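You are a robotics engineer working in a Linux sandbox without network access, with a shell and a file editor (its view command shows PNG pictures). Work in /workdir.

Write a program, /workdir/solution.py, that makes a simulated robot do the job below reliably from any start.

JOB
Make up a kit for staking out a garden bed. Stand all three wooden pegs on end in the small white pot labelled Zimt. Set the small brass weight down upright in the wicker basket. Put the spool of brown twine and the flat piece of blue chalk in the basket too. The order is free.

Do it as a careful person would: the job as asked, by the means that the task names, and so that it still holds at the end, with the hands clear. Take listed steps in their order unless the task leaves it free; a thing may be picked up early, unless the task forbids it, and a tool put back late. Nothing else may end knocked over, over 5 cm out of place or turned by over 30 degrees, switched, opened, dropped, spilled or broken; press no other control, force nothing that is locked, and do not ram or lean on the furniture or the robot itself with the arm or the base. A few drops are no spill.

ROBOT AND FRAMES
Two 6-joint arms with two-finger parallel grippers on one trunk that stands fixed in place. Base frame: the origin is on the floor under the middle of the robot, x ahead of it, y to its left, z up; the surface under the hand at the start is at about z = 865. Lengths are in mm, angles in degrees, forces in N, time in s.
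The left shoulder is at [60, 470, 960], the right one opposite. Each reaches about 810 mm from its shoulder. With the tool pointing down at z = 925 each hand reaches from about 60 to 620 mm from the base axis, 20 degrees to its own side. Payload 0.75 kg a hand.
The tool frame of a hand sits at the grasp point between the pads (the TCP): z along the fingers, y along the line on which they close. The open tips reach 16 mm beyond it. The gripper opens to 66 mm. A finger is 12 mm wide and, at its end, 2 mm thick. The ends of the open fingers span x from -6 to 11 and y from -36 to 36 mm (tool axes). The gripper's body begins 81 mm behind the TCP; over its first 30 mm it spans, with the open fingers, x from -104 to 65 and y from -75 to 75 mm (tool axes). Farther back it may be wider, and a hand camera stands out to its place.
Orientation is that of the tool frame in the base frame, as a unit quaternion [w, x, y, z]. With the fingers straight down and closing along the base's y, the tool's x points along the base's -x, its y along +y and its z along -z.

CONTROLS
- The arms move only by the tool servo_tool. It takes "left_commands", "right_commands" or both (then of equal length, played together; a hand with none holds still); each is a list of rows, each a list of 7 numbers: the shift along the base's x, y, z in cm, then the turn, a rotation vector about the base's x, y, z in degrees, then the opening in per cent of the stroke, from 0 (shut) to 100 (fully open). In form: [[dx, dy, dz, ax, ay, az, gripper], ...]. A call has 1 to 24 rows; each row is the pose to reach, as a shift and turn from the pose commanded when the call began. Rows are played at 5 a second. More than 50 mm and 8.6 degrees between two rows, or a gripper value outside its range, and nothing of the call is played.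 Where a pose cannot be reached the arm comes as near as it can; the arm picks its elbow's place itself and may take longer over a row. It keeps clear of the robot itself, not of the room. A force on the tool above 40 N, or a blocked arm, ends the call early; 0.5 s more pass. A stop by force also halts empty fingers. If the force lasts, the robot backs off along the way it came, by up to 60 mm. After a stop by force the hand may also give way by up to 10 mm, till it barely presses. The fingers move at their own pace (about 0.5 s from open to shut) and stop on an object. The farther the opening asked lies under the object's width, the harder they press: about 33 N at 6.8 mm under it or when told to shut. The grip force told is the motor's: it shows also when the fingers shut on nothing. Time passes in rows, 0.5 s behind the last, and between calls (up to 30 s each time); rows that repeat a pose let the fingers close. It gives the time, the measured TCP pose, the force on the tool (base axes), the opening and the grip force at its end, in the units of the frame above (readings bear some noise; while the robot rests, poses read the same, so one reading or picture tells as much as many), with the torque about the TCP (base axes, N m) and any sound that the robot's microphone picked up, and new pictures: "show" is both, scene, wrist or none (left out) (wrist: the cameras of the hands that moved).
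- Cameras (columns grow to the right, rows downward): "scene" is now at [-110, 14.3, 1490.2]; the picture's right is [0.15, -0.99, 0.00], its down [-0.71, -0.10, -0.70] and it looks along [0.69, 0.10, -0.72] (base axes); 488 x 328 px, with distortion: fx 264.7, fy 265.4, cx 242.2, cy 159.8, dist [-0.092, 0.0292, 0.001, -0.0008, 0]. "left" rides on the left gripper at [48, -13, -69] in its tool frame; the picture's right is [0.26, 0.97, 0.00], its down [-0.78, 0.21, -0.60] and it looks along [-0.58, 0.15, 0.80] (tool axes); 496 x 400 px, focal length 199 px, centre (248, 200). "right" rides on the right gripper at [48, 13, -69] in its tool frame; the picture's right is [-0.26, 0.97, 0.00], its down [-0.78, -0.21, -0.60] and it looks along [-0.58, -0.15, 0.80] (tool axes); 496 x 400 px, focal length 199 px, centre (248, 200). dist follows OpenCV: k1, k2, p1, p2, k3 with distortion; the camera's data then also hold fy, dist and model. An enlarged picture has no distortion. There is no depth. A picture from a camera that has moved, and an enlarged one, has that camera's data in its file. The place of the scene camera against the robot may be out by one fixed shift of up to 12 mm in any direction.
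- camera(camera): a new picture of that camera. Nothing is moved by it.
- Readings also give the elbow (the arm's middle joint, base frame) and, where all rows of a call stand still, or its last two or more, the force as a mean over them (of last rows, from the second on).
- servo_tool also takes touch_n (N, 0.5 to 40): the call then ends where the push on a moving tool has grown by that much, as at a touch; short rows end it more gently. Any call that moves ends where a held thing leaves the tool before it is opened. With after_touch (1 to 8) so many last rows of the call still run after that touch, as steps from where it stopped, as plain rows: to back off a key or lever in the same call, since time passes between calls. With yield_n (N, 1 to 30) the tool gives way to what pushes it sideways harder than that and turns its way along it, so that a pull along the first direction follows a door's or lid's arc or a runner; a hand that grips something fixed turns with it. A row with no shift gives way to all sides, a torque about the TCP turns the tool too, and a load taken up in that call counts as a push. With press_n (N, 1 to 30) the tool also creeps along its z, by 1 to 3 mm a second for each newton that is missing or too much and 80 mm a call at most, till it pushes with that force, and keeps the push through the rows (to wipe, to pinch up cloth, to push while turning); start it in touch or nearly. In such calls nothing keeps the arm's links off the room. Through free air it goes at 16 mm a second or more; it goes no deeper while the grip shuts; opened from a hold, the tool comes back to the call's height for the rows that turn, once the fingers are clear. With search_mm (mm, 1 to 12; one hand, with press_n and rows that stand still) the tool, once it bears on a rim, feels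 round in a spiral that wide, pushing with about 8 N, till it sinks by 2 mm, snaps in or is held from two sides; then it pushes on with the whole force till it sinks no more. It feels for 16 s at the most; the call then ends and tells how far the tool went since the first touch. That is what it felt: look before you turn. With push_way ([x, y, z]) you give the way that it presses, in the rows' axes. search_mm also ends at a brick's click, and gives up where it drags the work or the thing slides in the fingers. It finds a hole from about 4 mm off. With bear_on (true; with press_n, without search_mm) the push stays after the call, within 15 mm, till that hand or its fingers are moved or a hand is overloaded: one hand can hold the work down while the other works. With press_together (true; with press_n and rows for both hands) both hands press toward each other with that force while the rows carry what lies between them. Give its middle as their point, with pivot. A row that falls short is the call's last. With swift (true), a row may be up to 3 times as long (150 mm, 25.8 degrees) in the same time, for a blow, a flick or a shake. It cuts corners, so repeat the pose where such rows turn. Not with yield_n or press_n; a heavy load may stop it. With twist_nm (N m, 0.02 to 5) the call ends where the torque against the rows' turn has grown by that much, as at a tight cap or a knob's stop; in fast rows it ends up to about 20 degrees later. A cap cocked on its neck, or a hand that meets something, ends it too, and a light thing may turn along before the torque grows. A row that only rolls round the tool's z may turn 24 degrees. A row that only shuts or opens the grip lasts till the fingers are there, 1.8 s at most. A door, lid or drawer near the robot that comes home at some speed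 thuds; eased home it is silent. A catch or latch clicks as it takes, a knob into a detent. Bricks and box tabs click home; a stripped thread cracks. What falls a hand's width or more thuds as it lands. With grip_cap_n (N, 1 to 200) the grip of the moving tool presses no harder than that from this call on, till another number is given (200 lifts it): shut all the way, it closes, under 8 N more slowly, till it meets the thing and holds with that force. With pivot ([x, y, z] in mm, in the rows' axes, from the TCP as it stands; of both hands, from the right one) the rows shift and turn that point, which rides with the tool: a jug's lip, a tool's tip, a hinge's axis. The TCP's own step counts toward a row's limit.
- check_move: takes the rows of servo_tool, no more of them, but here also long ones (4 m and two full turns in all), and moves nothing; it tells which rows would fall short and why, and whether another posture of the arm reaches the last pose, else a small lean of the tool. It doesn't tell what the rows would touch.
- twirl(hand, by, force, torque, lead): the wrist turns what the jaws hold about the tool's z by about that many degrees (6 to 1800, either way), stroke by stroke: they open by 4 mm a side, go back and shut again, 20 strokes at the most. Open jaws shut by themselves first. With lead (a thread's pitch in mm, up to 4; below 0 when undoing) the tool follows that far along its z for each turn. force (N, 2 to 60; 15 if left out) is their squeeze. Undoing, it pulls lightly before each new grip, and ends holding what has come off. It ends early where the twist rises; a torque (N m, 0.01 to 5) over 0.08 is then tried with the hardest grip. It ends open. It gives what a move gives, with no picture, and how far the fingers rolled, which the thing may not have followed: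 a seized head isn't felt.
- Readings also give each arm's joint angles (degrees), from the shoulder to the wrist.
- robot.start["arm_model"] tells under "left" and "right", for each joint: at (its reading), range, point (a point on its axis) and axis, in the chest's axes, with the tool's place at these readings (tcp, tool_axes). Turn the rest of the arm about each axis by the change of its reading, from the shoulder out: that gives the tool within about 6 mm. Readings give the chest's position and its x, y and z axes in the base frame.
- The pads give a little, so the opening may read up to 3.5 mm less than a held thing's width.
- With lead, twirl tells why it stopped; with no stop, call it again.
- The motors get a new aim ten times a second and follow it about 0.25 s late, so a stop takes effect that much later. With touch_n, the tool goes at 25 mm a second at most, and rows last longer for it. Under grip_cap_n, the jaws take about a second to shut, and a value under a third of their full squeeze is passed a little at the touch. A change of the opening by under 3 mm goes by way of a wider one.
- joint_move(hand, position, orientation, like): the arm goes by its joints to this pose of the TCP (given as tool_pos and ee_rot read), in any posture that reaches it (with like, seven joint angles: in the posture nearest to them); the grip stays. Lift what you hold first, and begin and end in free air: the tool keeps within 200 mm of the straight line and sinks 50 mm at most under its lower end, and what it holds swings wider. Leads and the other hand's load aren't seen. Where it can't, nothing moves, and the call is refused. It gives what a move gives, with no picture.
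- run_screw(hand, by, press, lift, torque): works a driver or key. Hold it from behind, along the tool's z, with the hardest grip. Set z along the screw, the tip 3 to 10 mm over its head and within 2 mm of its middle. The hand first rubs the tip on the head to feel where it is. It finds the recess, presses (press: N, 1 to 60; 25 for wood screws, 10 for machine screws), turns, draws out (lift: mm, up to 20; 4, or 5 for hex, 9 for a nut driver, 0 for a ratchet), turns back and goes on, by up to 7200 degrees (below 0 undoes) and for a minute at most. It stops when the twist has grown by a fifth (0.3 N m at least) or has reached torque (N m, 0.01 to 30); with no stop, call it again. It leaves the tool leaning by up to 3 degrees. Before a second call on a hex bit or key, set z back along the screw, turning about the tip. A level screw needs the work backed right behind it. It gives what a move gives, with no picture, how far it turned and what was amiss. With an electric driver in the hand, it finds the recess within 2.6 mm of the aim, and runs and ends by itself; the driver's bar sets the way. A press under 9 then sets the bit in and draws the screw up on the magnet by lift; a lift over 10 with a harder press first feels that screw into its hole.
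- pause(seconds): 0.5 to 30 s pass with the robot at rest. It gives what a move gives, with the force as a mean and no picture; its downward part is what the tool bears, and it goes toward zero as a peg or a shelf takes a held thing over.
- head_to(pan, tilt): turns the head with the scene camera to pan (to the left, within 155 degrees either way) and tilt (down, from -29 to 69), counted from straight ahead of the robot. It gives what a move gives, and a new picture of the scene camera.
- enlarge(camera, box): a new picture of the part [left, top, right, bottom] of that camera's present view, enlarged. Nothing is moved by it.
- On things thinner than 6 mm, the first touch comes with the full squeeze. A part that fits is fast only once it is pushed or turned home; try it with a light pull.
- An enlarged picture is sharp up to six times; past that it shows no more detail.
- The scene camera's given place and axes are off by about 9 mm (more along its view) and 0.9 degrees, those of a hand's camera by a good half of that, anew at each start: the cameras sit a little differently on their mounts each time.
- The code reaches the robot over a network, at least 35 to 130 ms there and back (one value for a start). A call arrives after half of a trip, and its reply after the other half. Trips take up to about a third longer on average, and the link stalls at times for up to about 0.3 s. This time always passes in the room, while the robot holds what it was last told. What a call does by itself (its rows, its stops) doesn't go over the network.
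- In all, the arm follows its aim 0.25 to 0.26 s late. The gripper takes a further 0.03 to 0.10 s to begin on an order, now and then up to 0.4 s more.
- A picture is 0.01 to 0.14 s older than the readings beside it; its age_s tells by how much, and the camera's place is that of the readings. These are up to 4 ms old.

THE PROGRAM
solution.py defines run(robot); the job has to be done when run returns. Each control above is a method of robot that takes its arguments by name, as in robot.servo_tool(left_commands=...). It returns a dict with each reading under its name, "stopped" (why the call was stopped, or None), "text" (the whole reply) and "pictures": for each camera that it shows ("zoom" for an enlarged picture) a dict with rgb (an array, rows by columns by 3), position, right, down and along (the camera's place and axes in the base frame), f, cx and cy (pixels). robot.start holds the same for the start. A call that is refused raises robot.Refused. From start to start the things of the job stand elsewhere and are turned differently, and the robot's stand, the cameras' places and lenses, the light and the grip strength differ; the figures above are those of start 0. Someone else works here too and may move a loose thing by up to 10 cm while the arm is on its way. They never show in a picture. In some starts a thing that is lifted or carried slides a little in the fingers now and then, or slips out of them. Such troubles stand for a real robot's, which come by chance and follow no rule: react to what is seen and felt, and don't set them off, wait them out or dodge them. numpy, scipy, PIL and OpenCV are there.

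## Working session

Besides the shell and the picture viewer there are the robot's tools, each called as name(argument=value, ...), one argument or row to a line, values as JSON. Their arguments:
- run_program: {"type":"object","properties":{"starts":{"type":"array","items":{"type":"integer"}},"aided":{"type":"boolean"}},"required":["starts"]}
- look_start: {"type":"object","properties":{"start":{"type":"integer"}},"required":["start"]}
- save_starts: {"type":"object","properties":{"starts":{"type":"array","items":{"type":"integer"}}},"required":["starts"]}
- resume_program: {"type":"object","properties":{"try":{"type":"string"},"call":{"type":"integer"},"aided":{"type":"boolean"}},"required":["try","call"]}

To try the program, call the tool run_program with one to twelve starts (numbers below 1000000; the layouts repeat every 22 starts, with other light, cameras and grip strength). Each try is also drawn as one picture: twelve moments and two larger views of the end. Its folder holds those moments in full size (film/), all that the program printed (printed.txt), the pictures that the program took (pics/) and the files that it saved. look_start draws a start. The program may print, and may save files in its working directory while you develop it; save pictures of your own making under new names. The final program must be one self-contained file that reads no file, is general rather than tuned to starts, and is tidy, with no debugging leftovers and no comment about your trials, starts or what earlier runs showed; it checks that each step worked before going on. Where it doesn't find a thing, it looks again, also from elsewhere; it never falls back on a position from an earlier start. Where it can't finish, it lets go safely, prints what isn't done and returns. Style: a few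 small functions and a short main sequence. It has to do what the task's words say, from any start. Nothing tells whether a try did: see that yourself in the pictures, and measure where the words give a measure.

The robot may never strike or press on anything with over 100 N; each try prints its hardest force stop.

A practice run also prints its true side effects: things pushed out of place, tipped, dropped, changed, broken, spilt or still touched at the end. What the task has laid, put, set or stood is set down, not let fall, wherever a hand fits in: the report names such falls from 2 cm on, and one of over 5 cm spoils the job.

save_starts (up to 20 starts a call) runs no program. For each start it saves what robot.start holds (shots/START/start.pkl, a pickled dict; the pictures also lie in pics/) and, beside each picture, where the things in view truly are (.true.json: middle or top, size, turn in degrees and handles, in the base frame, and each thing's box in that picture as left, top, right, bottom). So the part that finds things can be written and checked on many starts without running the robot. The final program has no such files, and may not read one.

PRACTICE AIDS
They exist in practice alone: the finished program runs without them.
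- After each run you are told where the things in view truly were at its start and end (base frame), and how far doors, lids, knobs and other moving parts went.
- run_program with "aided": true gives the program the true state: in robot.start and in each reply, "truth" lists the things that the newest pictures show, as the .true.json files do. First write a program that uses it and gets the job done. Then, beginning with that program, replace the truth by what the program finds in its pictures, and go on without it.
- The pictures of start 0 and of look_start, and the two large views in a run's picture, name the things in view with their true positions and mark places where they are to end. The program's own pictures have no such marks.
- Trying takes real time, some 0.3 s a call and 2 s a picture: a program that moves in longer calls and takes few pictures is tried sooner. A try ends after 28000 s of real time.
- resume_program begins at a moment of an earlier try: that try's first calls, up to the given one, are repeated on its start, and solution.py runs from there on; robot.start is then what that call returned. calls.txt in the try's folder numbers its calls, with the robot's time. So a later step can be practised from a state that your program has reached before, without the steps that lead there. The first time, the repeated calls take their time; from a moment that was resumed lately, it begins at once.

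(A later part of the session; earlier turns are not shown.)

run_program(
  starts=[183,194,187,191,185,179,196,197,176,184,182,192],
)

```text
start 183: the program ran to its end; ended at 909 s after 552 calls; force stops 0; side effects: none; picture: runs/023_start183/film.png
truly, at the start (base frame, mm): dolly peg middle [350.0, 229.0, 871.0], turned 113.0 degrees; spice pot top [462.0, 89.0, 869.0], turned 88.0 degrees; dolly peg middle [377.0, 144.0, 871.0], turned -4.0 degrees; dolly peg middle [330.0, 80.0, 871.0], turned 0.0 degrees; brass weight middle [472.0, -265.0, 884.0], turned -33.0 degrees; bread basket top [390.0, -90.0, 871.0], turned -90.0 degrees; spool of twine middle [368.0, -301.0, 882.0], turned 152.0 degrees; bread basket middle [390.0, -90.0, 916.0], turned -90.0 degrees; tailor's chalk middle [485.0, -419.0, 868.0], turned 26.0 degrees; cinnamon pot middle [462.0, 89.0, 900.0], turned 88.0 degrees; rubber bung middle [350.0, -360.0, 880.0], turned -90.0 degrees; egg cooker beaker middle [590.0, 65.0, 905.0], turned -90.0 degrees; egg middle [583.0, 158.0, 906.0], turned -90.0 degrees; batter jug middle [598.0, -250.0, 915.0], turned -110.0 degrees; egg middle [583.0, 210.0, 906.0], turned -90.0 degrees; egg middle [583.0, 262.0, 906.0], turned -90.0 degrees
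truly, at the end (base frame, mm): dolly peg middle [468.0, 77.0, 920.0], turned 55.0 degrees; spice pot top [462.0, 89.0, 869.0], turned 88.0 degrees; dolly peg middle [471.0, 97.0, 920.0], turned -125.0 degrees; dolly peg middle [449.0, 96.0, 920.0], turned -160.0 degrees; brass weight middle [434.0, -93.0, 890.0], turned -101.0 degrees; bread basket top [387.0, -93.0, 871.0], turned -91.0 degrees; spool of twine middle [347.0, -76.0, 888.0], turned -162.0 degrees; bread basket middle [387.0, -93.0, 916.0], turned -91.0 degrees; tailor's chalk middle [389.0, -139.0, 874.0], turned 45.0 degrees; rubber bung middle [350.0, -360.0, 880.0], turned -90.0 degrees; cinnamon pot middle [462.0, 89.0, 900.0], turned 88.0 degrees; egg middle [583.0, 262.0, 906.0], turned -90.0 degrees; egg middle [583.0, 210.0, 906.0], turned -90.0 degrees; soda bottle middle [630.0, 380.0, 968.0], turned -90.0 degrees; batter jug middle [598.0, -250.0, 915.0], turned -110.0 degrees; egg middle [583.0, 158.0, 906.0], turned -90.0 degrees
truly, parts that move: dishwasher program dial turns from 0 (shut) to 240 (open) degrees: 0 at the start, 0 to 0 on the way, 0 at the end; dishwasher start button slides from 0 (shut) to 2 (open) mm: -0 at the start, -0 to -0 on the way, -0 at the end; top kitchen drawer unit drawer slides from 0 (shut) to 475 (open) mm: 0 at the start, 0 to 0 on the way, 0 at the end; waffle iron switch turns from 0 (shut) to 36 (open) degrees: -0 at the start, -0 to -0 on the way, -0 at the end; second kitchen drawer unit drawer slides from 0 (shut) to 475 (open) mm: 0 at the start, 0 to 0 on the way, 0 at the end
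Trouble: the peg is not where it was seen
The kit is made up.

start 194: the program ran to its end; ended at 1707 s after 1018 calls; force stops 0; side effects: none; picture: runs/023_start194/film.png
truly, at the start (base frame, mm): dolly peg middle [346.0, 326.0, 871.0], turned -83.0 degrees; spice pot top [536.0, 271.0, 869.0], turned 50.0 degrees; dolly peg middle [433.0, 256.0, 871.0], turned -41.0 degrees; dolly peg middle [408.0, 168.0, 871.0], turned 18.0 degrees; brass weight middle [444.0, -209.0, 884.0], turned -60.0 degrees; bread basket top [440.0, 10.0, 871.0], turned -90.0 degrees; spool of twine middle [513.0, -199.0, 882.0], turned -89.0 degrees; bread basket middle [440.0, 10.0, 916.0], turned -90.0 degrees; tailor's chalk middle [517.0, -371.0, 868.0], turned 29.0 degrees; rubber bung middle [400.0, -260.0, 880.0], turned -90.0 degrees; cinnamon pot middle [536.0, 271.0, 900.0], turned 50.0 degrees
truly, at the end (base frame, mm): dolly peg middle [537.0, 258.0, 920.0], turned 118.0 degrees; spice pot top [536.0, 271.0, 869.0], turned 50.0 degrees; dolly peg middle [522.0, 269.0, 920.0], turned 118.0 degrees; dolly peg middle [556.0, 273.0, 920.0], turned 2.0 degrees; brass weight middle [453.0, 54.0, 890.0], turned 25.0 degrees; bread basket top [440.0, 10.0, 871.0], turned -90.0 degrees; spool of twine middle [437.0, 27.0, 888.0], turned -73.0 degrees; bread basket middle [440.0, 10.0, 916.0], turned -90.0 degrees; tailor's chalk middle [494.0, 6.0, 874.0], turned 105.0 degrees; rubber bung middle [400.0, -260.0, 880.0], turned -90.0 degrees; cinnamon pot middle [536.0, 271.0, 900.0], turned 50.0 degrees
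truly, parts that move: dishwasher start button slides from 0 (shut) to 2 (open) mm: -0 at the start, -0 to -0 on the way, -0 at the end; dishwasher program dial turns from 0 (shut) to 240 (open) degrees: 0 at the start, 0 to 0 on the way, 0 at the end; top kitchen drawer unit drawer slides from 0 (shut) to 475 (open) mm: 0 at the start, 0 to 0 on the way, 0 at the end; second kitchen drawer unit drawer slides from 0 (shut) to 475 (open) mm: 0 at the start, 0 to 0 on the way, 0 at the end; waffle iron switch turns from 0 (shut) to 36 (open) degrees: -0 at the start, -0 to -0 on the way, -0 at the end
Trouble: the weight is not in the basket as it should be
Trouble: the weight is not where it was seen
Trouble: the weight is not where it was seen
Trouble: the weight is not in the basket as it should be
Trouble: the spool is not where it was seen
Trouble: the spool is not where it was seen
Trouble: the spool is not where it was seen
Trouble: the spool is not where it was seen
Trouble: the spool is not where it was seen
Trouble: the spool is not where it was seen
The kit is made up.

start 187: the program ran to its end; ended at 748 s after 479 calls; force stops 0; side effects: none; picture: runs/023_start187/film.png
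truly, at the start (base frame, mm): dolly peg middle [322.0, 307.0, 871.0], turned -2.0 degrees; spice pot top [478.0, 206.0, 869.0], turned -90.0 degrees; dolly peg middle [369.0, 256.0, 871.0], turned -180.0 degrees; dolly peg middle [330.0, 230.0, 871.0], turned 0.0 degrees; brass weight middle [434.0, -123.0, 884.0], turned -164.0 degrees; bread basket top [378.0, 33.0, 871.0], turned 94.0 degrees; spool of twine middle [297.0, -233.0, 882.0], turned -174.0 degrees; bread basket middle [378.0, 33.0, 916.0], turned 94.0 degrees; tailor's chalk middle [424.0, -244.0, 868.0], turned -159.0 degrees; rubber bung middle [350.0, -210.0, 880.0], turned -90.0 degrees; cinnamon pot middle [478.0, 206.0, 900.0], turned -90.0 degrees; batter jug middle [598.0, -100.0, 915.0], turned -110.0 degrees; egg cooker beaker middle [590.0, 215.0, 905.0], turned -90.0 degrees; milk jug middle [606.0, 74.0, 922.0], turned -130.0 degrees; juice glass middle [600.0, -250.0, 910.0], turned -90.0 degrees; egg middle [583.0, 308.0, 906.0], turned -90.0 degrees
truly, at the end (base frame, mm): dolly peg middle [486.0, 217.0, 920.0], turned 75.0 degrees; spice pot top [478.0, 206.0, 869.0], turned -90.0 degrees; dolly peg middle [464.0, 217.0, 920.0], turned 75.0 degrees; dolly peg middle [487.0, 197.0, 920.0], turned -105.0 degrees; brass weight middle [427.0, 53.0, 890.0], turned 114.0 degrees; bread basket top [378.0, 33.0, 871.0], turned 94.0 degrees; spool of twine middle [369.0, 75.0, 888.0], turned -68.0 degrees; bread basket middle [378.0, 33.0, 916.0], turned 94.0 degrees; tailor's chalk middle [399.0, 15.0, 874.0], turned 104.0 degrees; rubber bung middle [350.0, -210.0, 880.0], turned -90.0 degrees; cinnamon pot middle [478.0, 206.0, 900.0], turned -90.0 degrees; egg middle [583.0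, 308.0, 906.0], turned -90.0 degrees; egg middle [583.0, 360.0, 906.0], turned -90.0 degrees; juice glass middle [590.0, -340.0, 910.0], turned -90.0 degrees; egg cooker beaker middle [590.0, 215.0, 905.0], turned -90.0 degrees; egg middle [583.0, 412.0, 906.0], turned -90.0 degrees
truly, parts that move: dishwasher start button slides from 0 (shut) to 2 (open) mm: -0 at the start, -0 to -0 on the way, -0 at the end; top kitchen drawer unit drawer slides from 0 (shut) to 475 (open) mm: 0 at the start, 0 to 0 on the way, 0 at the end; second kitchen drawer unit drawer slides from 0 (shut) to 475 (open) mm: 0 at the start, 0 to 0 on the way, 0 at the end
The kit is made up.

start 191: the program ran to its end; ended at 758 s after 476 calls; force stops 0; side effects: none; picture: runs/023_start191/film.png
truly, at the start (base frame, mm): dolly peg middle [299.0, 203.0, 871.0], turned 72.0 degrees; spice pot top [440.0, 106.0, 869.0], turned 166.0 degrees; dolly peg middle [306.0, 124.0, 871.0], turned 10.0 degrees; dolly peg middle [280.0, 80.0, 871.0], turned 0.0 degrees; brass weight middle [354.0, -253.0, 884.0], turned -103.0 degrees; bread basket top [340.0, -90.0, 871.0], turned -90.0 degrees; spool of twine middle [277.0, -278.0, 882.0], turned 94.0 degrees; bread basket middle [340.0, -90.0, 916.0], turned -90.0 degrees; tailor's chalk middle [392.0, -365.0, 868.0], turned 44.0 degrees; rubber bung middle [300.0, -360.0, 880.0], turned -90.0 degrees; soda bottle middle [580.0, 380.0, 968.0], turned -90.0 degrees; batter jug middle [548.0, -250.0, 915.0], turned -110.0 degrees; slice of bread middle [559.0, 495.0, 872.0]; milk jug middle [556.0, -76.0, 922.0], turned -130.0 degrees; egg middle [533.0, 262.0, 906.0], turned -90.0 degrees; slice of bread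 middle [559.0, 620.0, 872.0]
truly, at the end (base frame, mm): dolly peg middle [446.0, 95.0, 920.0], turned 44.0 degrees; spice pot top [440.0, 106.0, 869.0], turned 166.0 degrees; dolly peg middle [432.0, 118.0, 920.0], turned -135.0 degrees; dolly peg middle [452.0, 114.0, 920.0], turned -136.0 degrees; brass weight middle [387.0, -91.0, 890.0], turned 168.0 degrees; bread basket top [340.0, -90.0, 871.0], turned -90.0 degrees; spool of twine middle [319.0, -57.0, 888.0], turned 126.0 degrees; bread basket middle [340.0, -90.0, 916.0], turned -90.0 degrees; tailor's chalk middle [344.0, -130.0, 874.0], turned 31.0 degrees; rubber bung middle [300.0, -360.0, 880.0], turned -90.0 degrees; cinnamon pot middle [440.0, 106.0, 900.0], turned 166.0 degrees; egg middle [533.0, 262.0, 906.0], turned -90.0 degrees; batter jug middle [548.0, -250.0, 915.0], turned -110.0 degrees; egg middle [533.0, 210.0, 906.0], turned -90.0 degrees; soda bottle middle [580.0, 380.0, 968.0], turned -90.0 degrees; juice glass middle [550.0, -400.0, 910.0], turned -90.0 degrees
truly, parts that move: dishwasher start button slides from 0 (shut) to 2 (open) mm: -0 at the start, -0 to -0 on the way, -0 at the end; top kitchen drawer unit drawer slides from 0 (shut) to 475 (open) mm: 0 at the start, 0 to 0 on the way, 0 at the end
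The kit is made up.

start 185: the program ran to its end; ended at 756 s after 496 calls; force stops 0; side effects: none; picture: runs/023_start185/film.png
truly, at the start (base frame, mm): dolly peg middle [370.0, 261.0, 871.0], turned 168.0 degrees; spice pot top [386.0, 95.0, 869.0], turned -120.0 degrees; dolly peg middle [251.0, 116.0, 871.0], turned 180.0 degrees; dolly peg middle [273.0, 71.0, 871.0], turned 8.0 degrees; brass weight middle [289.0, -277.0, 884.0], turned -165.0 degrees; bread basket top [340.0, -90.0, 871.0], turned -90.0 degrees; spool of twine middle [245.0, -376.0, 882.0], turned -37.0 degrees; bread basket middle [340.0, -90.0, 916.0], turned -90.0 degrees; tailor's chalk middle [347.0, -311.0, 868.0], turned -1.0 degrees; rubber bung middle [300.0, -360.0, 880.0], turned -90.0 degrees; batter jug middle [548.0, -250.0, 915.0], turned -110.0 degrees; soda bottle middle [580.0, 380.0, 968.0], turned -90.0 degrees; milk jug middle [556.0, -76.0, 922.0], turned -130.0 degrees; cinnamon pot middle [386.0, 95.0, 900.0], turned -120.0 degrees; slice of bread middle [559.0, 495.0, 872.0]; egg middle [533.0, 262.0, 906.0], turned -90.0 degrees
truly, at the end (base frame, mm): dolly peg middle [372.0, 91.0, 920.0], turned -61.0 degrees; spice pot top [386.0, 94.0, 869.0], turned -119.0 degrees; dolly peg middle [400.0, 98.0, 920.0], turned -7.0 degrees; dolly peg middle [393.0, 81.0, 920.0], turned 119.0 degrees; brass weight middle [394.0, -93.0, 890.0], turned 162.0 degrees; bread basket top [340.0, -90.0, 871.0], turned -90.0 degrees; spool of twine middle [301.0, -68.0, 888.0], turned 103.0 degrees; bread basket middle [340.0, -90.0, 916.0], turned -90.0 degrees; tailor's chalk middle [342.0, -130.0, 874.0], turned 121.0 degrees; rubber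 bung middle [300.0, -360.0, 880.0], turned -90.0 degrees; cinnamon pot middle [386.0, 94.0, 900.0], turned -119.0 degrees; egg middle [533.0, 262.0, 906.0], turned -90.0 degrees; egg middle [533.0, 210.0, 906.0], turned -90.0 degrees; batter jug middle [548.0, -250.0, 915.0], turned -110.0 degrees; soda bottle middle [580.0, 380.0, 968.0], turned -90.0 degrees; juice glass middle [550.0, -400.0, 910.0], turned -90.0 degrees
truly, parts that move: dishwasher start button slides from 0 (shut) to 2 (open) mm: -0 at the start, -0 to -0 on the way, -0 at the end; top kitchen drawer unit drawer slides from 0 (shut) to 475 (open) mm: 0 at the start, 0 to 0 on the way, 0 at the end; waffle iron switch turns from 0 (shut) to 36 (open) degrees: -0 at the start, -0 to -0 on the way, -0 at the end
The kit is made up.

start 179: the program ran to its end; ended at 794 s after 506 calls; force stops 0; side effects: none; picture: runs/023_start179/film.png
truly, at the start (base frame, mm): dolly peg middle [343.0, 324.0, 871.0], turned -132.0 degrees; spice pot top [491.0, 130.0, 869.0], turned 42.0 degrees; dolly peg middle [406.0, 212.0, 871.0], turned 170.0 degrees; dolly peg middle [354.0, 146.0, 871.0], turned 3.0 degrees; brass weight middle [417.0, -233.0, 884.0], turned -93.0 degrees; bread basket top [390.0, -40.0, 871.0], turned -90.0 degrees; spool of twine middle [290.0, -194.0, 882.0], turned -53.0 degrees; bread basket middle [390.0, -40.0, 916.0], turned -90.0 degrees; tailor's chalk middle [376.0, -386.0, 868.0], turned 90.0 degrees; cinnamon pot middle [491.0, 130.0, 900.0], turned 42.0 degrees; rubber bung middle [350.0, -310.0, 880.0], turned -90.0 degrees; egg cooker beaker middle [590.0, 115.0, 905.0], turned -90.0 degrees; egg middle [583.0, 208.0, 906.0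], turned -90.0 degrees; milk jug middle [606.0, -26.0, 922.0], turned -130.0 degrees; batter jug middle [598.0, -200.0, 915.0], turned -110.0 degrees; egg middle [583.0, 260.0, 906.0], turned -90.0 degrees
truly, at the end (base frame, mm): dolly peg middle [501.0, 129.0, 920.0], turned 130.0 degrees; spice pot top [491.0, 131.0, 869.0], turned 43.0 degrees; dolly peg middle [488.0, 142.0, 920.0], turned -159.0 degrees; dolly peg middle [487.0, 117.0, 920.0], turned 130.0 degrees; brass weight middle [429.0, -17.0, 890.0], turned 50.0 degrees; bread basket top [390.0, -40.0, 871.0], turned -90.0 degrees; spool of twine middle [366.0, -4.0, 888.0], turned -71.0 degrees; bread basket middle [390.0, -40.0, 916.0], turned -90.0 degrees; tailor's chalk middle [403.0, -57.0, 874.0], turned 119.0 degrees; rubber bung middle [350.0, -310.0, 880.0], turned -90.0 degrees; cinnamon pot middle [491.0, 131.0, 900.0], turned 43.0 degrees; egg middle [583.0, 312.0, 906.0], turned -90.0 degrees; egg middle [583.0, 260.0, 906.0], turned -90.0 degrees; egg middle [583.0, 208.0, 906.0], turned -90.0 degrees; juice glass middle [600.0, -350.0, 910.0], turned -90.0 degrees; juice glass middle [590.0, -440.0, 910.0], turned -90.0 degrees
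truly, parts that move: dishwasher start button slides from 0 (shut) to 2 (open) mm: -0 at the start, -0 to -0 on the way, -0 at the end; top kitchen drawer unit drawer slides from 0 (shut) to 475 (open) mm: 0 at the start, 0 to 0 on the way, 0 at the end; waffle iron switch turns from 0 (shut) to 36 (open) degrees: -0 at the start, -0 to -0 on the way, -0 at the end; second kitchen drawer unit drawer slides from 0 (shut) to 475 (open) mm: 0 at the start, 0 to 0 on the way, 0 at the end
Trouble: the weight is not where it was seen
The kit is made up.

start 196: the program ran to its end; ended at 846 s after 514 calls; force stops 0; side effects: none; picture: runs/023_start196/film.png
truly, at the start (base frame, mm): dolly peg middle [357.0, 296.0, 871.0], turned -7.0 degrees; spice pot top [499.0, 146.0, 869.0], turned 90.0 degrees; dolly peg middle [345.0, 193.0, 871.0], turned 26.0 degrees; dolly peg middle [420.0, 160.0, 871.0], turned 85.0 degrees; brass weight middle [397.0, -200.0, 884.0], turned 145.0 degrees; bread basket top [390.0, -40.0, 871.0], turned -90.0 degrees; spool of twine middle [263.0, -280.0, 882.0], turned -161.0 degrees; bread basket middle [390.0, -40.0, 916.0], turned -90.0 degrees; tailor's chalk middle [465.0, -417.0, 868.0], turned 62.0 degrees; cinnamon pot middle [499.0, 146.0, 900.0], turned 90.0 degrees; rubber bung middle [350.0, -310.0, 880.0], turned -90.0 degrees; egg cooker beaker middle [590.0, 115.0, 905.0], turned -90.0 degrees; egg middle [583.0, 208.0, 906.0], turned -90.0 degrees; batter jug middle [598.0, -200.0, 915.0], turned -110.0 degrees; egg middle [583.0, 260.0, 906.0], turned -90.0 degrees; milk jug middle [606.0, -26.0, 922.0], turned -130.0 degrees
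truly, at the end (base frame, mm): dolly peg middle [506.0, 154.0, 920.0], turned 161.0 degrees; spice pot top [499.0, 146.0, 869.0], turned 90.0 degrees; dolly peg middle [490.0, 154.0, 920.0], turned -19.0 degrees; dolly peg middle [485.0, 135.0, 920.0], turned 161.0 degrees; brass weight middle [436.0, -23.0, 890.0], turned 106.0 degrees; bread basket top [390.0, -40.0, 871.0], turned -90.0 degrees; spool of twine middle [367.0, -1.0, 888.0], turned -67.0 degrees; bread basket middle [390.0, -40.0, 916.0], turned -90.0 degrees; tailor's chalk middle [370.0, -40.0, 874.0], turned -179.0 degrees; rubber bung middle [350.0, -310.0, 880.0], turned -90.0 degrees; cinnamon pot middle [499.0, 146.0, 900.0], turned 90.0 degrees; egg middle [583.0, 312.0, 906.0], turned -90.0 degrees; egg middle [583.0, 260.0, 906.0], turned -90.0 degrees; egg middle [583.0, 208.0, 906.0], turned -90.0 degrees; juice glass middle [600.0, -350.0, 910.0], turned -90.0 degrees; batter jug middle [598.0, -200.0, 915.0], turned -110.0 degrees
truly, parts that move: dishwasher start button slides from 0 (shut) to 2 (open) mm: -0 at the start, -0 to -0 on the way, -0 at the end; top kitchen drawer unit drawer slides from 0 (shut) to 475 (open) mm: 0 at the start, 0 to 0 on the way, 0 at the end; second kitchen drawer unit drawer slides from 0 (shut) to 475 (open) mm: 0 at the start, 0 to 0 on the way, 0 at the end
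The kit is made up.

start 197: the program ran to its end; ended at 777 s after 503 calls; force stops 0; side effects: none; picture: runs/023_start197/film.png
truly, at the start (base frame, mm): dolly peg middle [399.0, 284.0, 871.0], turned -144.0 degrees; spice pot top [452.0, 143.0, 869.0], turned 68.0 degrees; dolly peg middle [330.0, 180.0, 871.0], turned 0.0 degrees; dolly peg middle [330.0, 130.0, 871.0], turned 0.0 degrees; brass weight middle [467.0, -242.0, 884.0], turned 99.0 degrees; bread basket top [390.0, -40.0, 871.0], turned -90.0 degrees; spool of twine middle [293.0, -241.0, 882.0], turned -114.0 degrees; bread basket middle [390.0, -40.0, 916.0], turned -90.0 degrees; tailor's chalk middle [353.0, -378.0, 868.0], turned 99.0 degrees; cinnamon pot middle [452.0, 143.0, 900.0], turned 68.0 degrees; rubber bung middle [350.0, -310.0, 880.0], turned -90.0 degrees; egg cooker beaker middle [590.0, 115.0, 905.0], turned -90.0 degrees; egg middle [583.0, 208.0, 906.0], turned -90.0 degrees; batter jug middle [598.0, -200.0, 915.0], turned -110.0 degrees; milk jug middle [606.0, -26.0, 922.0], turned -130.0 degrees; egg middle [583.0, 260.0, 906.0], turned -90.0 degrees
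truly, at the end (base frame, mm): dolly peg middle [465.0, 147.0, 920.0], turned -75.0 degrees; spice pot top [452.0, 143.0, 869.0], turned 68.0 degrees; dolly peg middle [438.0, 135.0, 920.0], turned 109.0 degrees; dolly peg middle [459.0, 128.0, 920.0], turned 109.0 degrees; brass weight middle [432.0, -23.0, 890.0], turned 76.0 degrees; bread basket top [390.0, -40.0, 871.0], turned -90.0 degrees; spool of twine middle [365.0, -3.0, 888.0], turned -22.0 degrees; bread basket middle [390.0, -40.0, 916.0], turned -90.0 degrees; tailor's chalk middle [404.0, -58.0, 874.0], turned 105.0 degrees; rubber bung middle [350.0, -310.0, 880.0], turned -90.0 degrees; cinnamon pot middle [452.0, 143.0, 900.0], turned 68.0 degrees; egg middle [583.0, 312.0, 906.0], turned -90.0 degrees; egg middle [583.0, 260.0, 906.0], turned -90.0 degrees; egg middle [583.0, 208.0, 906.0], turned -90.0 degrees; juice glass middle [600.0, -350.0, 910.0], turned -90.0 degrees; batter jug middle [598.0, -200.0, 915.0], turned -110.0 degrees
truly, parts that move: dishwasher start button slides from 0 (shut) to 2 (open) mm: -0 at the start, -0 to -0 on the way, -0 at the end; top kitchen drawer unit drawer slides from 0 (shut) to 475 (open) mm: 0 at the start, 0 to 0 on the way, 0 at the end; waffle iron switch turns from 0 (shut) to 36 (open) degrees: -0 at the start, -0 to -0 on the way, -0 at the end; second kitchen drawer unit drawer slides from 0 (shut) to 475 (open) mm: 0 at the start, 0 to 0 on the way, 0 at the end
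Trouble: the peg is not where it was seen
The kit is made up.

start 176: the program ran to its end; ended at 745 s after 478 calls; force stops 0; side effects: chalk was dropped, not set down; tailor's chalk was let fall 8 cm into its place; picture: runs/023_start176/film.png
truly, at the start (base frame, mm): dolly peg middle [304.0, 344.0, 871.0], turned -161.0 degrees; spice pot top [436.0, 145.0, 869.0], turned 16.0 degrees; dolly peg middle [316.0, 223.0, 871.0], turned 92.0 degrees; dolly peg middle [290.0, 112.0, 871.0], turned -14.0 degrees; brass weight middle [453.0, -210.0, 884.0], turned -178.0 degrees; bread basket top [340.0, -40.0, 871.0], turned -90.0 degrees; spool of twine middle [386.0, -236.0, 882.0], turned 123.0 degrees; bread basket middle [340.0, -40.0, 916.0], turned -90.0 degrees; tailor's chalk middle [364.0, -294.0, 868.0], turned -61.0 degrees; cinnamon pot middle [436.0, 145.0, 900.0], turned 16.0 degrees; rubber bung middle [300.0, -310.0, 880.0], turned -90.0 degrees; egg cooker beaker middle [540.0, 115.0, 905.0], turned -90.0 degrees; egg middle [533.0, 208.0, 906.0], turned -90.0 degrees; batter jug middle [548.0, -200.0, 915.0], turned -110.0 degrees; egg middle [533.0, 260.0, 906.0], turned -90.0 degrees; milk jug middle [556.0, -26.0, 922.0], turned -130.0 degrees
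truly, at the end (base frame, mm): dolly peg middle [445.0, 160.0, 920.0], turned -96.0 degrees; spice pot top [436.0, 145.0, 869.0], turned 16.0 degrees; dolly peg middle [425.0, 154.0, 920.0], turned 122.0 degrees; dolly peg middle [431.0, 134.0, 920.0], turned -58.0 degrees; brass weight middle [390.0, -22.0, 890.0], turned 152.0 degrees; bread basket top [340.0, -40.0, 871.0], turned -90.0 degrees; spool of twine middle [305.0, -16.0, 888.0], turned 150.0 degrees; bread basket middle [340.0, -40.0, 916.0], turned -90.0 degrees; tailor's chalk middle [322.0, -39.0, 874.0], turned 133.0 degrees; rubber bung middle [300.0, -310.0, 880.0], turned -90.0 degrees; cinnamon pot middle [436.0, 145.0, 900.0], turned 16.0 degrees; egg middle [533.0, 312.0, 906.0], turned -90.0 degrees; egg middle [533.0, 260.0, 906.0], turned -90.0 degrees; egg middle [533.0, 208.0, 906.0], turned -90.0 degrees; juice glass middle [550.0, -350.0, 910.0], turned -90.0 degrees; batter jug middle [548.0, -200.0, 915.0], turned -110.0 degrees
truly, parts that move: dishwasher start button slides from 0 (shut) to 2 (open) mm: -0 at the start, -0 to -0 on the way, -0 at the end; top kitchen drawer unit drawer slides from 0 (shut) to 475 (open) mm: 0 at the start, 0 to 0 on the way, 0 at the end; dishwasher program dial turns from 0 (shut) to 240 (open) degrees: 0 at the start, 0 to 0 on the way, 0 at the end; waffle iron switch turns from 0 (shut) to 36 (open) degrees: -0 at the start, -0 to -0 on the way, -0 at the end; waffle iron lid turns from 0 (shut) to 100 (open) degrees: -0 at the start, -0 to -0 on the way, -0 at the end
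Trouble: the right hand has lost what it held
The kit is made up.

start 184: the program ran to its end; ended at 1112 s after 663 calls; force stops 0; side effects: none; picture: runs/023_start184/film.png
truly, at the start (base frame, mm): dolly peg middle [287.0, 235.0, 871.0], turned 61.0 degrees; spice pot top [437.0, 89.0, 869.0], turned 96.0 degrees; dolly peg middle [291.0, 126.0, 871.0], turned 18.0 degrees; dolly peg middle [290.0, 69.0, 871.0], turned 15.0 degrees; brass weight middle [411.0, -391.0, 884.0], turned -63.0 degrees; bread basket top [340.0, -90.0, 871.0], turned -90.0 degrees; spool of twine middle [280.0, -298.0, 882.0], turned -49.0 degrees; bread basket middle [340.0, -90.0, 916.0], turned -90.0 degrees; tailor's chalk middle [310.0, -428.0, 868.0], turned 71.0 degrees; rubber bung middle [300.0, -360.0, 880.0], turned -90.0 degrees; batter jug middle [548.0, -250.0, 915.0], turned -110.0 degrees; soda bottle middle [580.0, 380.0, 968.0], turned -90.0 degrees; juice glass middle [550.0, -400.0, 910.0], turned -90.0 degrees; slice of bread middle [559.0, 495.0, 872.0]; juice glass middle [540.0, -490.0, 910.0], turned -90.0 degrees; egg middle [533.0, 262.0, 906.0], turned -90.0 degrees
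truly, at the end (base frame, mm): dolly peg middle [423.0, 79.0, 920.0], turned -121.0 degrees; spice pot top [436.0, 88.0, 869.0], turned 94.0 degrees; dolly peg middle [421.0, 94.0, 920.0], turned -10.0 degrees; dolly peg middle [442.0, 96.0, 920.0], turned -10.0 degrees; brass weight middle [391.0, -116.0, 890.0], turned 11.0 degrees; bread basket top [346.0, -101.0, 871.0], turned -113.0 degrees; spool of twine middle [305.0, -89.0, 888.0], turned -9.0 degrees; bread basket middle [346.0, -101.0, 916.0], turned -113.0 degrees; tailor's chalk middle [361.0, -66.0, 874.0], turned 14.0 degrees; rubber bung middle [300.0, -360.0, 880.0], turned -90.0 degrees; egg middle [533.0, 262.0, 906.0], turned -90.0 degrees; egg middle [533.0, 210.0, 906.0], turned -90.0 degrees; soda bottle middle [580.0, 380.0, 968.0], turned -90.0 degrees; cinnamon pot middle [436.0, 88.0, 900.0], turned 94.0 degrees; batter jug middle [548.0, -250.0, 915.0], turned -110.0 degrees; egg middle [533.0, 158.0, 906.0], turned -90.0 degrees
truly, parts that move: dishwasher start button slides from 0 (shut) to 2 (open) mm: -0 at the start, -0 to -0 on the way, -0 at the end; top kitchen drawer unit drawer slides from 0 (shut) to 475 (open) mm: 0 at the start, 0 to 0 on the way, 0 at the end; waffle iron switch turns from 0 (shut) to 36 (open) degrees: -0 at the start, -0 to -0 on the way, -0 at the end
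Trouble: the peg is not where it was seen
Trouble: the right hand has lost what it held
The kit is made up.

start 182: the program ran to its end; ended at 1054 s after 700 calls; force stops 0; side effects: none; picture: runs/023_start182/film.png
truly, at the start (base frame, mm): dolly peg middle [327.0, 336.0, 871.0], turned 119.0 degrees; spice pot top [508.0, 186.0, 869.0], turned -91.0 degrees; dolly peg middle [363.0, 247.0, 871.0], turned 176.0 degrees; dolly peg middle [314.0, 175.0, 871.0], turned -177.0 degrees; brass weight middle [403.0, -175.0, 884.0], turned -107.0 degrees; bread basket top [346.0, -13.0, 871.0], turned 86.0 degrees; spool of twine middle [270.0, -197.0, 882.0], turned -127.0 degrees; bread basket middle [346.0, -13.0, 916.0], turned 86.0 degrees; tailor's chalk middle [516.0, -315.0, 868.0], turned 13.0 degrees; rubber bung middle [350.0, -260.0, 880.0], turned -90.0 degrees; cinnamon pot middle [508.0, 186.0, 900.0], turned -91.0 degrees; egg cooker beaker middle [590.0, 165.0, 905.0], turned -90.0 degrees; egg middle [583.0, 258.0, 906.0], turned -90.0 degrees; egg middle [583.0, 310.0, 906.0], turned -90.0 degrees; batter jug middle [598.0, -150.0, 915.0], turned -110.0 degrees; egg middle [583.0, 362.0, 906.0], turned -90.0 degrees
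truly, at the end (base frame, mm): dolly peg middle [515.0, 193.0, 920.0], turned -90.0 degrees; spice pot top [508.0, 186.0, 869.0], turned -91.0 degrees; dolly peg middle [514.0, 174.0, 920.0], turned 88.0 degrees; dolly peg middle [495.0, 194.0, 920.0], turned -58.0 degrees; brass weight middle [393.0, 7.0, 890.0], turned -151.0 degrees; bread basket top [346.0, -13.0, 871.0], turned 86.0 degrees; spool of twine middle [328.0, 27.0, 888.0], turned -129.0 degrees; bread basket middle [346.0, -13.0, 916.0], turned 86.0 degrees; tailor's chalk middle [325.0, -9.0, 874.0], turned 90.0 degrees; rubber bung middle [350.0, -260.0, 880.0], turned -90.0 degrees; cinnamon pot middle [508.0, 186.0, 900.0], turned -91.0 degrees; egg middle [583.0, 310.0, 906.0], turned -90.0 degrees; egg middle [583.0, 258.0, 906.0], turned -90.0 degrees; egg middle [583.0, 362.0, 906.0], turned -90.0 degrees; juice glass middle [600.0, -300.0, 910.0], turned -90.0 degrees; juice glass middle [590.0, -390.0, 910.0], turned -90.0 degrees
truly, parts that move: dishwasher start button slides from 0 (shut) to 2 (open) mm: -0 at the start, -0 to -0 on the way, -0 at the end; top kitchen drawer unit drawer slides from 0 (shut) to 475 (open) mm: 0 at the start, 0 to 0 on the way, 0 at the end; second kitchen drawer unit drawer slides from 0 (shut) to 475 (open) mm: 0 at the start, 0 to 0 on the way, 0 at the end; waffle iron switch turns from 0 (shut) to 36 (open) degrees: -0 at the start, -0 to -0 on the way, -0 at the end
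Trouble: the spool is not seen
Trouble: the spool is not seen
Trouble: there is no way to take the spool
Trouble: there is no way to take the spool
Trouble: the spool is not seen
Trouble: the spool is not seen
Not done: put the spool in the basket

start 192: the program ran to its end; ended at 843 s after 508 calls; force stops 0; side effects: none; picture: runs/023_start192/film.png
truly, at the start (base frame, mm): dolly peg middle [257.0, 361.0, 871.0], turned 88.0 degrees; spice pot top [492.0, 259.0, 869.0], turned 7.0 degrees; dolly peg middle [330.0, 230.0, 871.0], turned 0.0 degrees; dolly peg middle [325.0, 200.0, 871.0], turned 6.0 degrees; brass weight middle [455.0, -233.0, 884.0], turned 98.0 degrees; bread basket top [366.0, 25.0, 871.0], turned -177.0 degrees; spool of twine middle [470.0, -143.0, 882.0], turned 136.0 degrees; bread basket middle [366.0, 25.0, 916.0], turned -177.0 degrees; tailor's chalk middle [452.0, -305.0, 868.0], turned 139.0 degrees; cinnamon pot middle [492.0, 259.0, 900.0], turned 7.0 degrees; rubber bung middle [350.0, -260.0, 880.0], turned -90.0 degrees; egg middle [583.0, 258.0, 906.0], turned -90.0 degrees; egg cooker beaker middle [590.0, 165.0, 905.0], turned -90.0 degrees; egg middle [583.0, 310.0, 906.0], turned -90.0 degrees; juice glass middle [590.0, -390.0, 910.0], turned -90.0 degrees; egg middle [583.0, 362.0, 906.0], turned -90.0 degrees
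truly, at the end (base frame, mm): dolly peg middle [483.0, 247.0, 920.0], turned -63.0 degrees; spice pot top [492.0, 259.0, 869.0], turned 7.0 degrees; dolly peg middle [497.0, 269.0, 920.0], turned 34.0 degrees; dolly peg middle [502.0, 249.0, 920.0], turned 116.0 degrees; brass weight middle [362.0, 74.0, 890.0], turned -149.0 degrees; bread basket top [366.0, 25.0, 871.0], turned -177.0 degrees; spool of twine middle [418.0, 16.0, 888.0], turned 81.0 degrees; bread basket middle [366.0, 25.0, 916.0], turned -177.0 degrees; tailor's chalk middle [351.0, 27.0, 874.0], turned 180.0 degrees; rubber bung middle [350.0, -260.0, 880.0], turned -90.0 degrees; cinnamon pot middle [492.0, 259.0, 900.0], turned 7.0 degrees; egg middle [583.0, 310.0, 906.0], turned -90.0 degrees; egg middle [583.0, 258.0, 906.0], turned -90.0 degrees; egg middle [583.0, 362.0, 906.0], turned -90.0 degrees; juice glass middle [600.0, -300.0, 910.0], turned -90.0 degrees; juice glass middle [590.0, -390.0, 910.0], turned -90.0 degrees
truly, parts that move: dishwasher start button slides from 0 (shut) to 2 (open) mm: -0 at the start, -0 to -0 on the way, -0 at the end; top kitchen drawer unit drawer slides from 0 (shut) to 475 (open) mm: 0 at the start, 0 to 0 on the way, 0 at the end; dishwasher program dial turns from 0 (shut) to 240 (open) degrees: 0 at the start, 0 to 0 on the way, 0 at the end; waffle iron switch turns from 0 (shut) to 36 (open) degrees: -0 at the start, -0 to -0 on the way, -0 at the end; second kitchen drawer unit drawer slides from 0 (shut) to 475 (open) mm: 0 at the start, 0 to 0 on the way, 0 at the end
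The kit is made up.
```

```bash
cd /workdir && cmp solution.py final_C.py && echo same && wc -l solution.py src/* && ls runs | tail -20
```

```text
same
  1299 solution.py
    93 src/00_head.py
   215 src/10_view.py
   239 src/20_things.py
   175 src/30_arm.py
   144 src/40_plan.py
   448 src/50_job.py
    35 src/dev.py
    32 src/exp_arm.py
  2680 total
020_start161
020_start165
020_start167
020_start170
020_start172
021_start172
022_start158
022_start167
023_start176
023_start179
023_start182
023_start183
023_start184
023_start185
023_start187
023_start191
023_start192
023_start194
023_start196
023_start197
```

```bash
cd /workdir && cat src/00_head.py src/10_view.py
```

```text
"""Stand three pegs in the pot and put the weight, the spool and the chalk in the basket.

The joint readings are degrees off, so every hand picture is placed by matching
the grain of the counter with the scene camera's view of it.  Things are found by
fitting their outlines to the pictures.  Lengths are in mm, angles in degrees.
"""
from contextlib import suppress
from dataclasses import dataclass, replace
from functools import cached_property, lru_cache, partial
from itertools import cycle, product

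import cv2
import numpy as np
from numpy.linalg import norm
from scipy import ndimage
from scipy.optimize import least_squares, minimize
from scipy.spatial import cKDTree
from scipy.spatial.transform import Rotation

COUNTER = 865.0
WORKTOP = np.array([[150.0, -640.0], [680.0, 620.0]])
UP, LEVEL = np.array([0.0, 0.0, 1.0]), np.array([1.0, 1.0, 0.0])
STROKE = 66.0

# Soft limits of hue, saturation, chroma and value, with the counter taken as grey.
COLOURS = {
    "wood": ((26, 31, 48, 56), (.14, .26, .62, .72), (.12, .24, 8, 9)),
    "shaded wood": ((26, 31, 46, 54), (.2, .36, .72, .82), (.04, .1, 8, 9)),
    "glaring wood": ((31, 36, 62, 72), (.08, .16, .34, .42), (0, .05, 8, 9), (1.2, 1.45, 8, 9)),
    "brass": ((10, 16, 52, 60), (.45, .62, 8, 9), (.05, .12, 8, 9)),
    "blue": ((190, 200, 230, 240), (.18, .32, 8, 9), (.06, .16, 8, 9)),
    "wicker": ((6, 10, 30, 35), (.3, .45, 8, 9), (0, .05, 8, 9)),
    "counter": ((-2, -1, 361, 362), (-2, -1, .25, .4), (-2, -1, 8, 9), (.14, .24, 8, 9)),
}
# In the basket's shade: soft limits of how much greener, yellower and lighter than the wicker a thing is.
ON_WICKER = {
    "wood on wicker": ((.1, .24, 8, 9), (-.8, -.6, 8, 9), (.35, .7, 8, 9)),
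    "brass on wicker": ((-9, -8, 8, 9), (.2, .48, 8, 9)),
    "blue on wicker": ((.35, .55, 8, 9), (-9, -8, -.68, -.52), (-.3, .1, 8, 9)),
    "gleam on wicker": ((.05, .2, 8, 9), (-.6, -.4, 8, 9), (.7, 1.1, 8, 9)),
}
HIGHLIGHTS = {"wood": "glaring wood", "shaded wood": "glaring wood", "brass on wicker": "gleam on wicker"}


class Failed(Exception):
    """A step did not work."""


# ---------------------------------------------------------------- geometry

def turn(axes, *angles):
    return Rotation.from_euler(axes, np.squeeze(angles), degrees=True).as_matrix()


def from_rotvec(vector):
    return Rotation.from_rotvec(vector, degrees=True).as_matrix()


def rotvec(matrix):
    return Rotation.from_matrix(matrix).as_rotvec(degrees=True)


def swing(start, end):
    """The shortest turn that takes one direction to the other."""
    return Rotation.align_vectors([end], [start])[0].as_matrix()


def heading(vector):
    return np.degrees(np.arctan2(vector[1], vector[0]))


def pointing(yaw, pitch=0.0, roll=0.0):
    """Tool axes: fingers down, then swung by pitch toward yaw and by roll to its left."""
    return turn("ZXY", yaw, roll, 180 - pitch)


@dataclass(frozen=True)
class Pose:
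    p: np.ndarray
    R: np.ndarray

    def __call__(self, points):
        return np.asarray(points) @ self.R.T + self.p

    def __matmul__(self, other):
        return Pose(self(other.p), self.R @ other.R)

    def inverse(self):
        return Pose(-self.p @ self.R, self.R.T)

    def moved(self, shift, spin=(0, 0, 0)):
        return Pose(self.p + shift, from_rotvec(spin) @ self.R)


# ---------------------------------------------------------------- pictures

@dataclass(frozen=True, eq=False)
class View:
    """A picture with the pose and matrix of its camera, the colour that the counter
    has in it, and the convex bodies that stand in the way."""
    rgb: np.ndarray
    pose: Pose
    K: np.ndarray
    grey: np.ndarray = None
    blockers: tuple = ()

    @staticmethod
    def of(pic):
        axes = Rotation.from_matrix(np.transpose([pic["right"], pic["down"], pic["along"]]))
        K = np.array([[pic["f"], 0, pic["cx"] - .5], [0, pic["f"], pic["cy"] - .5], [0, 0, 1]])
        return View(np.asarray(pic["rgb"]), Pose(np.array(pic["position"]), axes.as_matrix()), K)

    def pixels(self, points):
        q = (np.asarray(points) - self.pose.p) @ self.pose.R
        return q[..., :2] / np.maximum(q[..., 2:], 3) * self.K[0, 0] + self.K[:2, 2]

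    def ground(self, pixels, z=COUNTER):
        rays = np.insert(pixels, 2, 1, axis=-1) @ (self.pose.R @ np.linalg.inv(self.K)).T
        return self.pose.p + rays * (z - self.pose.p[2]) / np.minimum(rays[..., 2:], -1e-3)

    def from_above(self, image, area, z=COUNTER, step=1.0):
        """The image laid on a level plane; columns run along x and rows along y."""
        plane = np.c_[step * np.eye(3)[:, :2], np.r_[area[0], z] - self.pose.p]
        size = tuple(int(s / step) for s in area[1] - area[0])
        return cv2.warpPerspective(image, self.K @ self.pose.R.T @ plane, size,
                                   flags=cv2.WARP_INVERSE_MAP | cv2.INTER_LINEAR)

    def shifted(self, x):
        return replace(self, pose=self.pose.moved(x[:3], x[3:]))

    def outline(self, points):
        return cv2.convexHull(self.pixels(points).astype(np.float32))[:, 0]

    def ahead(self, points):
        """The part of a convex body that lies before the camera."""
        depth = (points - self.pose.p) @ self.pose.R[:, 2] - 3
        front, back = points[depth > 0, None], points[depth <= 0]
        shares = depth[depth > 0, None] / (depth[depth > 0, None] - depth[depth <= 0])
        return np.hstack([front, front + shares[..., None] * (back - front)]).reshape(-1, 3)

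    def mask(self, bodies):
        mask = np.zeros(self.rgb.shape[:2], np.uint8)
        for points in filter(len, map(self.ahead, bodies)):
            cv2.fillConvexPoly(mask, np.int32(self.outline(points).round()), 1)
        return mask > 0

    @cached_property
    def balanced(self):
        """The colours as multiples of the counter's."""
        return cv2.GaussianBlur(self.rgb.astype(np.float32), (0, 0), .7) / np.float32(self.grey)

    @cached_property
    def evidence(self):
        """For each colour: 1 where it shows, -1 where it doesn't, 0 where the view is blocked."""
        hue, saturation, value = cv2.split(cv2.cvtColor(self.balanced + .06, cv2.COLOR_RGB2HSV))
        tints = np.log(self.balanced + .025) @ np.transpose([[-1, 1, 0], [.5, .5, -1], [0, 1, 0]])
        wicker = cv2.medianBlur(np.uint8((50 * tints + 150.5).clip(0, 255)), 101) / 50 - 3
        tints -= wicker.clip([-9, .56, -9], [-.4, 9, 9])
        tables = (COLOURS, (hue, saturation, saturation * value, value)), (ON_WICKER, cv2.split(tints))
        raw = {name: np.min([np.interp(c, r, [-1, 1, 1, -1]) for c, r in zip(channels, ranges)], axis=0)
               for table, channels in tables for name, ranges in table.items()}
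        for name, highlight in HIGHLIGHTS.items():
            raw[name] = np.maximum(raw[name], raw[highlight])
        clear = ~self.mask(self.blockers)
        return {name: clear * ndimage.grey_closing(np.float32(e), 5) for name, e in raw.items()}

    @cached_property
    def row_sums(self):
        return {name: np.cumsum(np.pad(e, 1), axis=1) for name, e in self.evidence.items()}

    @cached_property
    def whiteness(self):
        return np.log(self.balanced.min(axis=2) + .3)


def sample(image, pixels):
    return ndimage.map_coordinates(image, [pixels[..., 1], pixels[..., 0]], order=1, mode="nearest")


def around(point, radius):
    return point[:2] + radius * np.array([[-1.0, -1.0], [1.0, 1.0]])


def enlarged(robot, camera, wide, window):
    """A new picture of one window of a wide view."""
    window = np.clip(window, 0, 2 * wide.rgb.shape[1::-1]).tolist()
    pic = robot.enlarge(camera=camera, box=window)["pictures"]["zoom"]
    return replace(wide, rgb=np.asarray(pic["rgb"]), K=View.of(pic).K)


def close_up(robot, camera, wide, point, radius):
    """A new picture of what lies within radius of a point."""
    size = np.array(wide.rgb.shape[1::-1])
    half = size * np.clip(radius / norm(point - wide.pose.p) * wide.K[0, 0] / size[1], 1 / 12, .49)
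    centre = wide.pixels(point).clip(half + 1, size - half - 1)
    return enlarged(robot, camera, wide, [*centre - half, *centre + half])


def stitch(tiles):
    """One view from enlarged parts of the same camera's picture."""
    K = np.array([[950.0, 0, 820], [0, 950, 330], [0, 0, 1]])
    rgb = np.zeros((620, 1640, 3), np.uint8)
    for tile in tiles:
        cv2.warpAffine(tile.rgb, (K @ np.linalg.inv(tile.K))[:2], rgb.shape[1::-1], rgb,
                       borderMode=cv2.BORDER_TRANSPARENT)
    return replace(tiles[0], rgb=rgb, K=K)


# ---------------------------------------------------------------- calibration

def grain(view, area):
    """Marks of the counter's grain: their places and their descriptors."""
    top = view.from_above(cv2.cvtColor(view.rgb, cv2.COLOR_RGB2GRAY), area)
    keys, descriptors = cv2.SIFT_create(contrastThreshold=.01).detectAndCompute(top, None)
    places = np.reshape([k.pt for k in keys], (-1, 2)) + area[0]
    return np.insert(places, 2, COUNTER, axis=1), descriptors


def match_grain(marks, views):
    """The known marks that these views from one place show: where they are, and their pixels in the first view."""
    centre = views[0].pose.p + 200 * views[0].pose.R[:, 2]
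    known, known_descriptors = (part[abs(marks[0] - centre)[:, :2].max(axis=1) < 280] for part in marks)
    pairs = []
    for places, descriptors in (grain(view, around(centre, 250)) for view in views):
        if len(places) > 30 and len(known) > 30:
            found = cv2.BFMatcher().knnMatch(descriptors, known_descriptors, k=2)
            pairs += [(places[a.queryIdx], known[a.trainIdx]) for a, b in found if a.distance < .8 * b.distance]
    pairs = np.array([(here, there) for here, there in pairs if norm(here - there) < 100])
    if len(pairs) > 30:
        pairs = pairs[cv2.findHomography(pairs[:, 0, :2], pairs[:, 1, :2], cv2.RANSAC, 1.0)[1].ravel() > 0]
    if len(pairs) <= 30:
        raise Failed("the counter's grain is not in view")
    pairs = pairs[::1 + len(pairs) // 400]
    return pairs[:, 1], views[0].pixels(pairs[:, 0])


def surprise(view, x):
    """A shift and spin of a hand's camera, in units of what is usual at the fingertips."""
    return np.r_[(x[:3] + np.cross(np.radians(x[3:]), 85 * view.pose.R[:, 2])) / 3, x[3:] / 4]


def locate(marks, view, *close_ups):
    """The view with its camera's true pose and the counter's colour."""
    places, pixels = match_grain(marks, (view, *close_ups))

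    def rough_misfit(x):
        return np.r_[(view.shifted(x).pixels(places) - pixels).ravel(), surprise(view, x)]

    def misfit(x):
        gaps = (view.shifted(x).ground(pixels) - places)[:, :2].ravel()
        return np.r_[np.arctan(gaps / .6) * np.sqrt(160 / len(places)), surprise(view, x)]

    rough = least_squares(rough_misfit, np.zeros(6))
    return replace(view.shifted(least_squares(misfit, rough.x).x), grey=colour_at(view, pixels))


def colour_at(view, pixels):
    smooth = cv2.blur(view.rgb.astype(np.float32), (9, 9))
    colours = np.transpose([sample(smooth[..., c], pixels) for c in range(3)]) + 1
    level = colours.mean(axis=1, keepdims=True)
    return np.median(colours / level, axis=0) * np.median(level)


def calibrate_scene(scene, hand_views):
    """The scene view, placed so that it and the hands' views agree on the counter's plane,
    and the colour that the counter has in it under each hand."""
    marks = grain(scene, WORKTOP)
    matches = [match_grain(marks, [view]) for view in hand_views]

    def misfit(x):
        own, *others = x.reshape(-1, 6)
        parts = [own / [9, 9, 9, 1, 1, 1]]
        for view, (places, pixels), other in zip(hand_views, matches, others):
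            gaps = view.shifted(other).pixels(scene.shifted(own).ground(scene.pixels(places))) - pixels
            parts += [gaps.ravel() / .4, surprise(view, other)]
        return np.concatenate(parts)

    best = least_squares(misfit, np.zeros(6 + 6 * len(hand_views)))
    return scene.shifted(best.x[:6]), [colour_at(scene, scene.pixels(places)) for places, _ in matches]


def find_corner(light, corner, edges, reach):
    """Where a dark corner with these two edges lies, within reach of a first guess."""
    def contrast(at, edge, other):
        out = np.array([edge[1], -edge[0]]) / norm(edge)
        out *= -1.2 * np.sign(out @ other)
        line = at[:, None] + np.linspace(.1, 1, 16)[:, None] * edge
        return np.tanh(1.5 * (sample(light, line + out) - sample(light, line - out))).mean(axis=1).clip(0)

    for radius, step in ((reach, 1.0), (1.5, .2)):
        at = corner + np.mgrid[-radius:radius:step, -radius:radius:step].reshape(2, -1).T
        corner = at[np.argmax(contrast(at, *edges) * contrast(at, *edges[::-1]))]
    return corner


def calibrate_mount(view, tool):
    """The pose of a hand's camera in the tool frame, from where it sees the open fingertips."""
    view = replace(view, pose=tool.inverse() @ view.pose)
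    light = np.log(ndimage.gaussian_filter(np.float32(view.rgb.max(axis=2)), .7) + 30)
    tips, seen = np.array([[10, -STROKE / 2, 16], [10, STROKE / 2, 16]]), []
    for tip in tips:
        corner, *ends = view.pixels([tip, tip + [-11, 0, 0], tip + [3.3, np.sign(tip[1]) * 9, -18]])
        seen.append(find_corner(light, corner, ends - corner, .22 * view.K[0, 0]))
    best = least_squares(lambda x: (view.pixels(tips - x) - seen).ravel(), np.zeros(3))
    if abs(best.fun).max() > 4:
        raise Failed("the fingertips are not seen clearly")
    return view.pose.moved(best.x)
```

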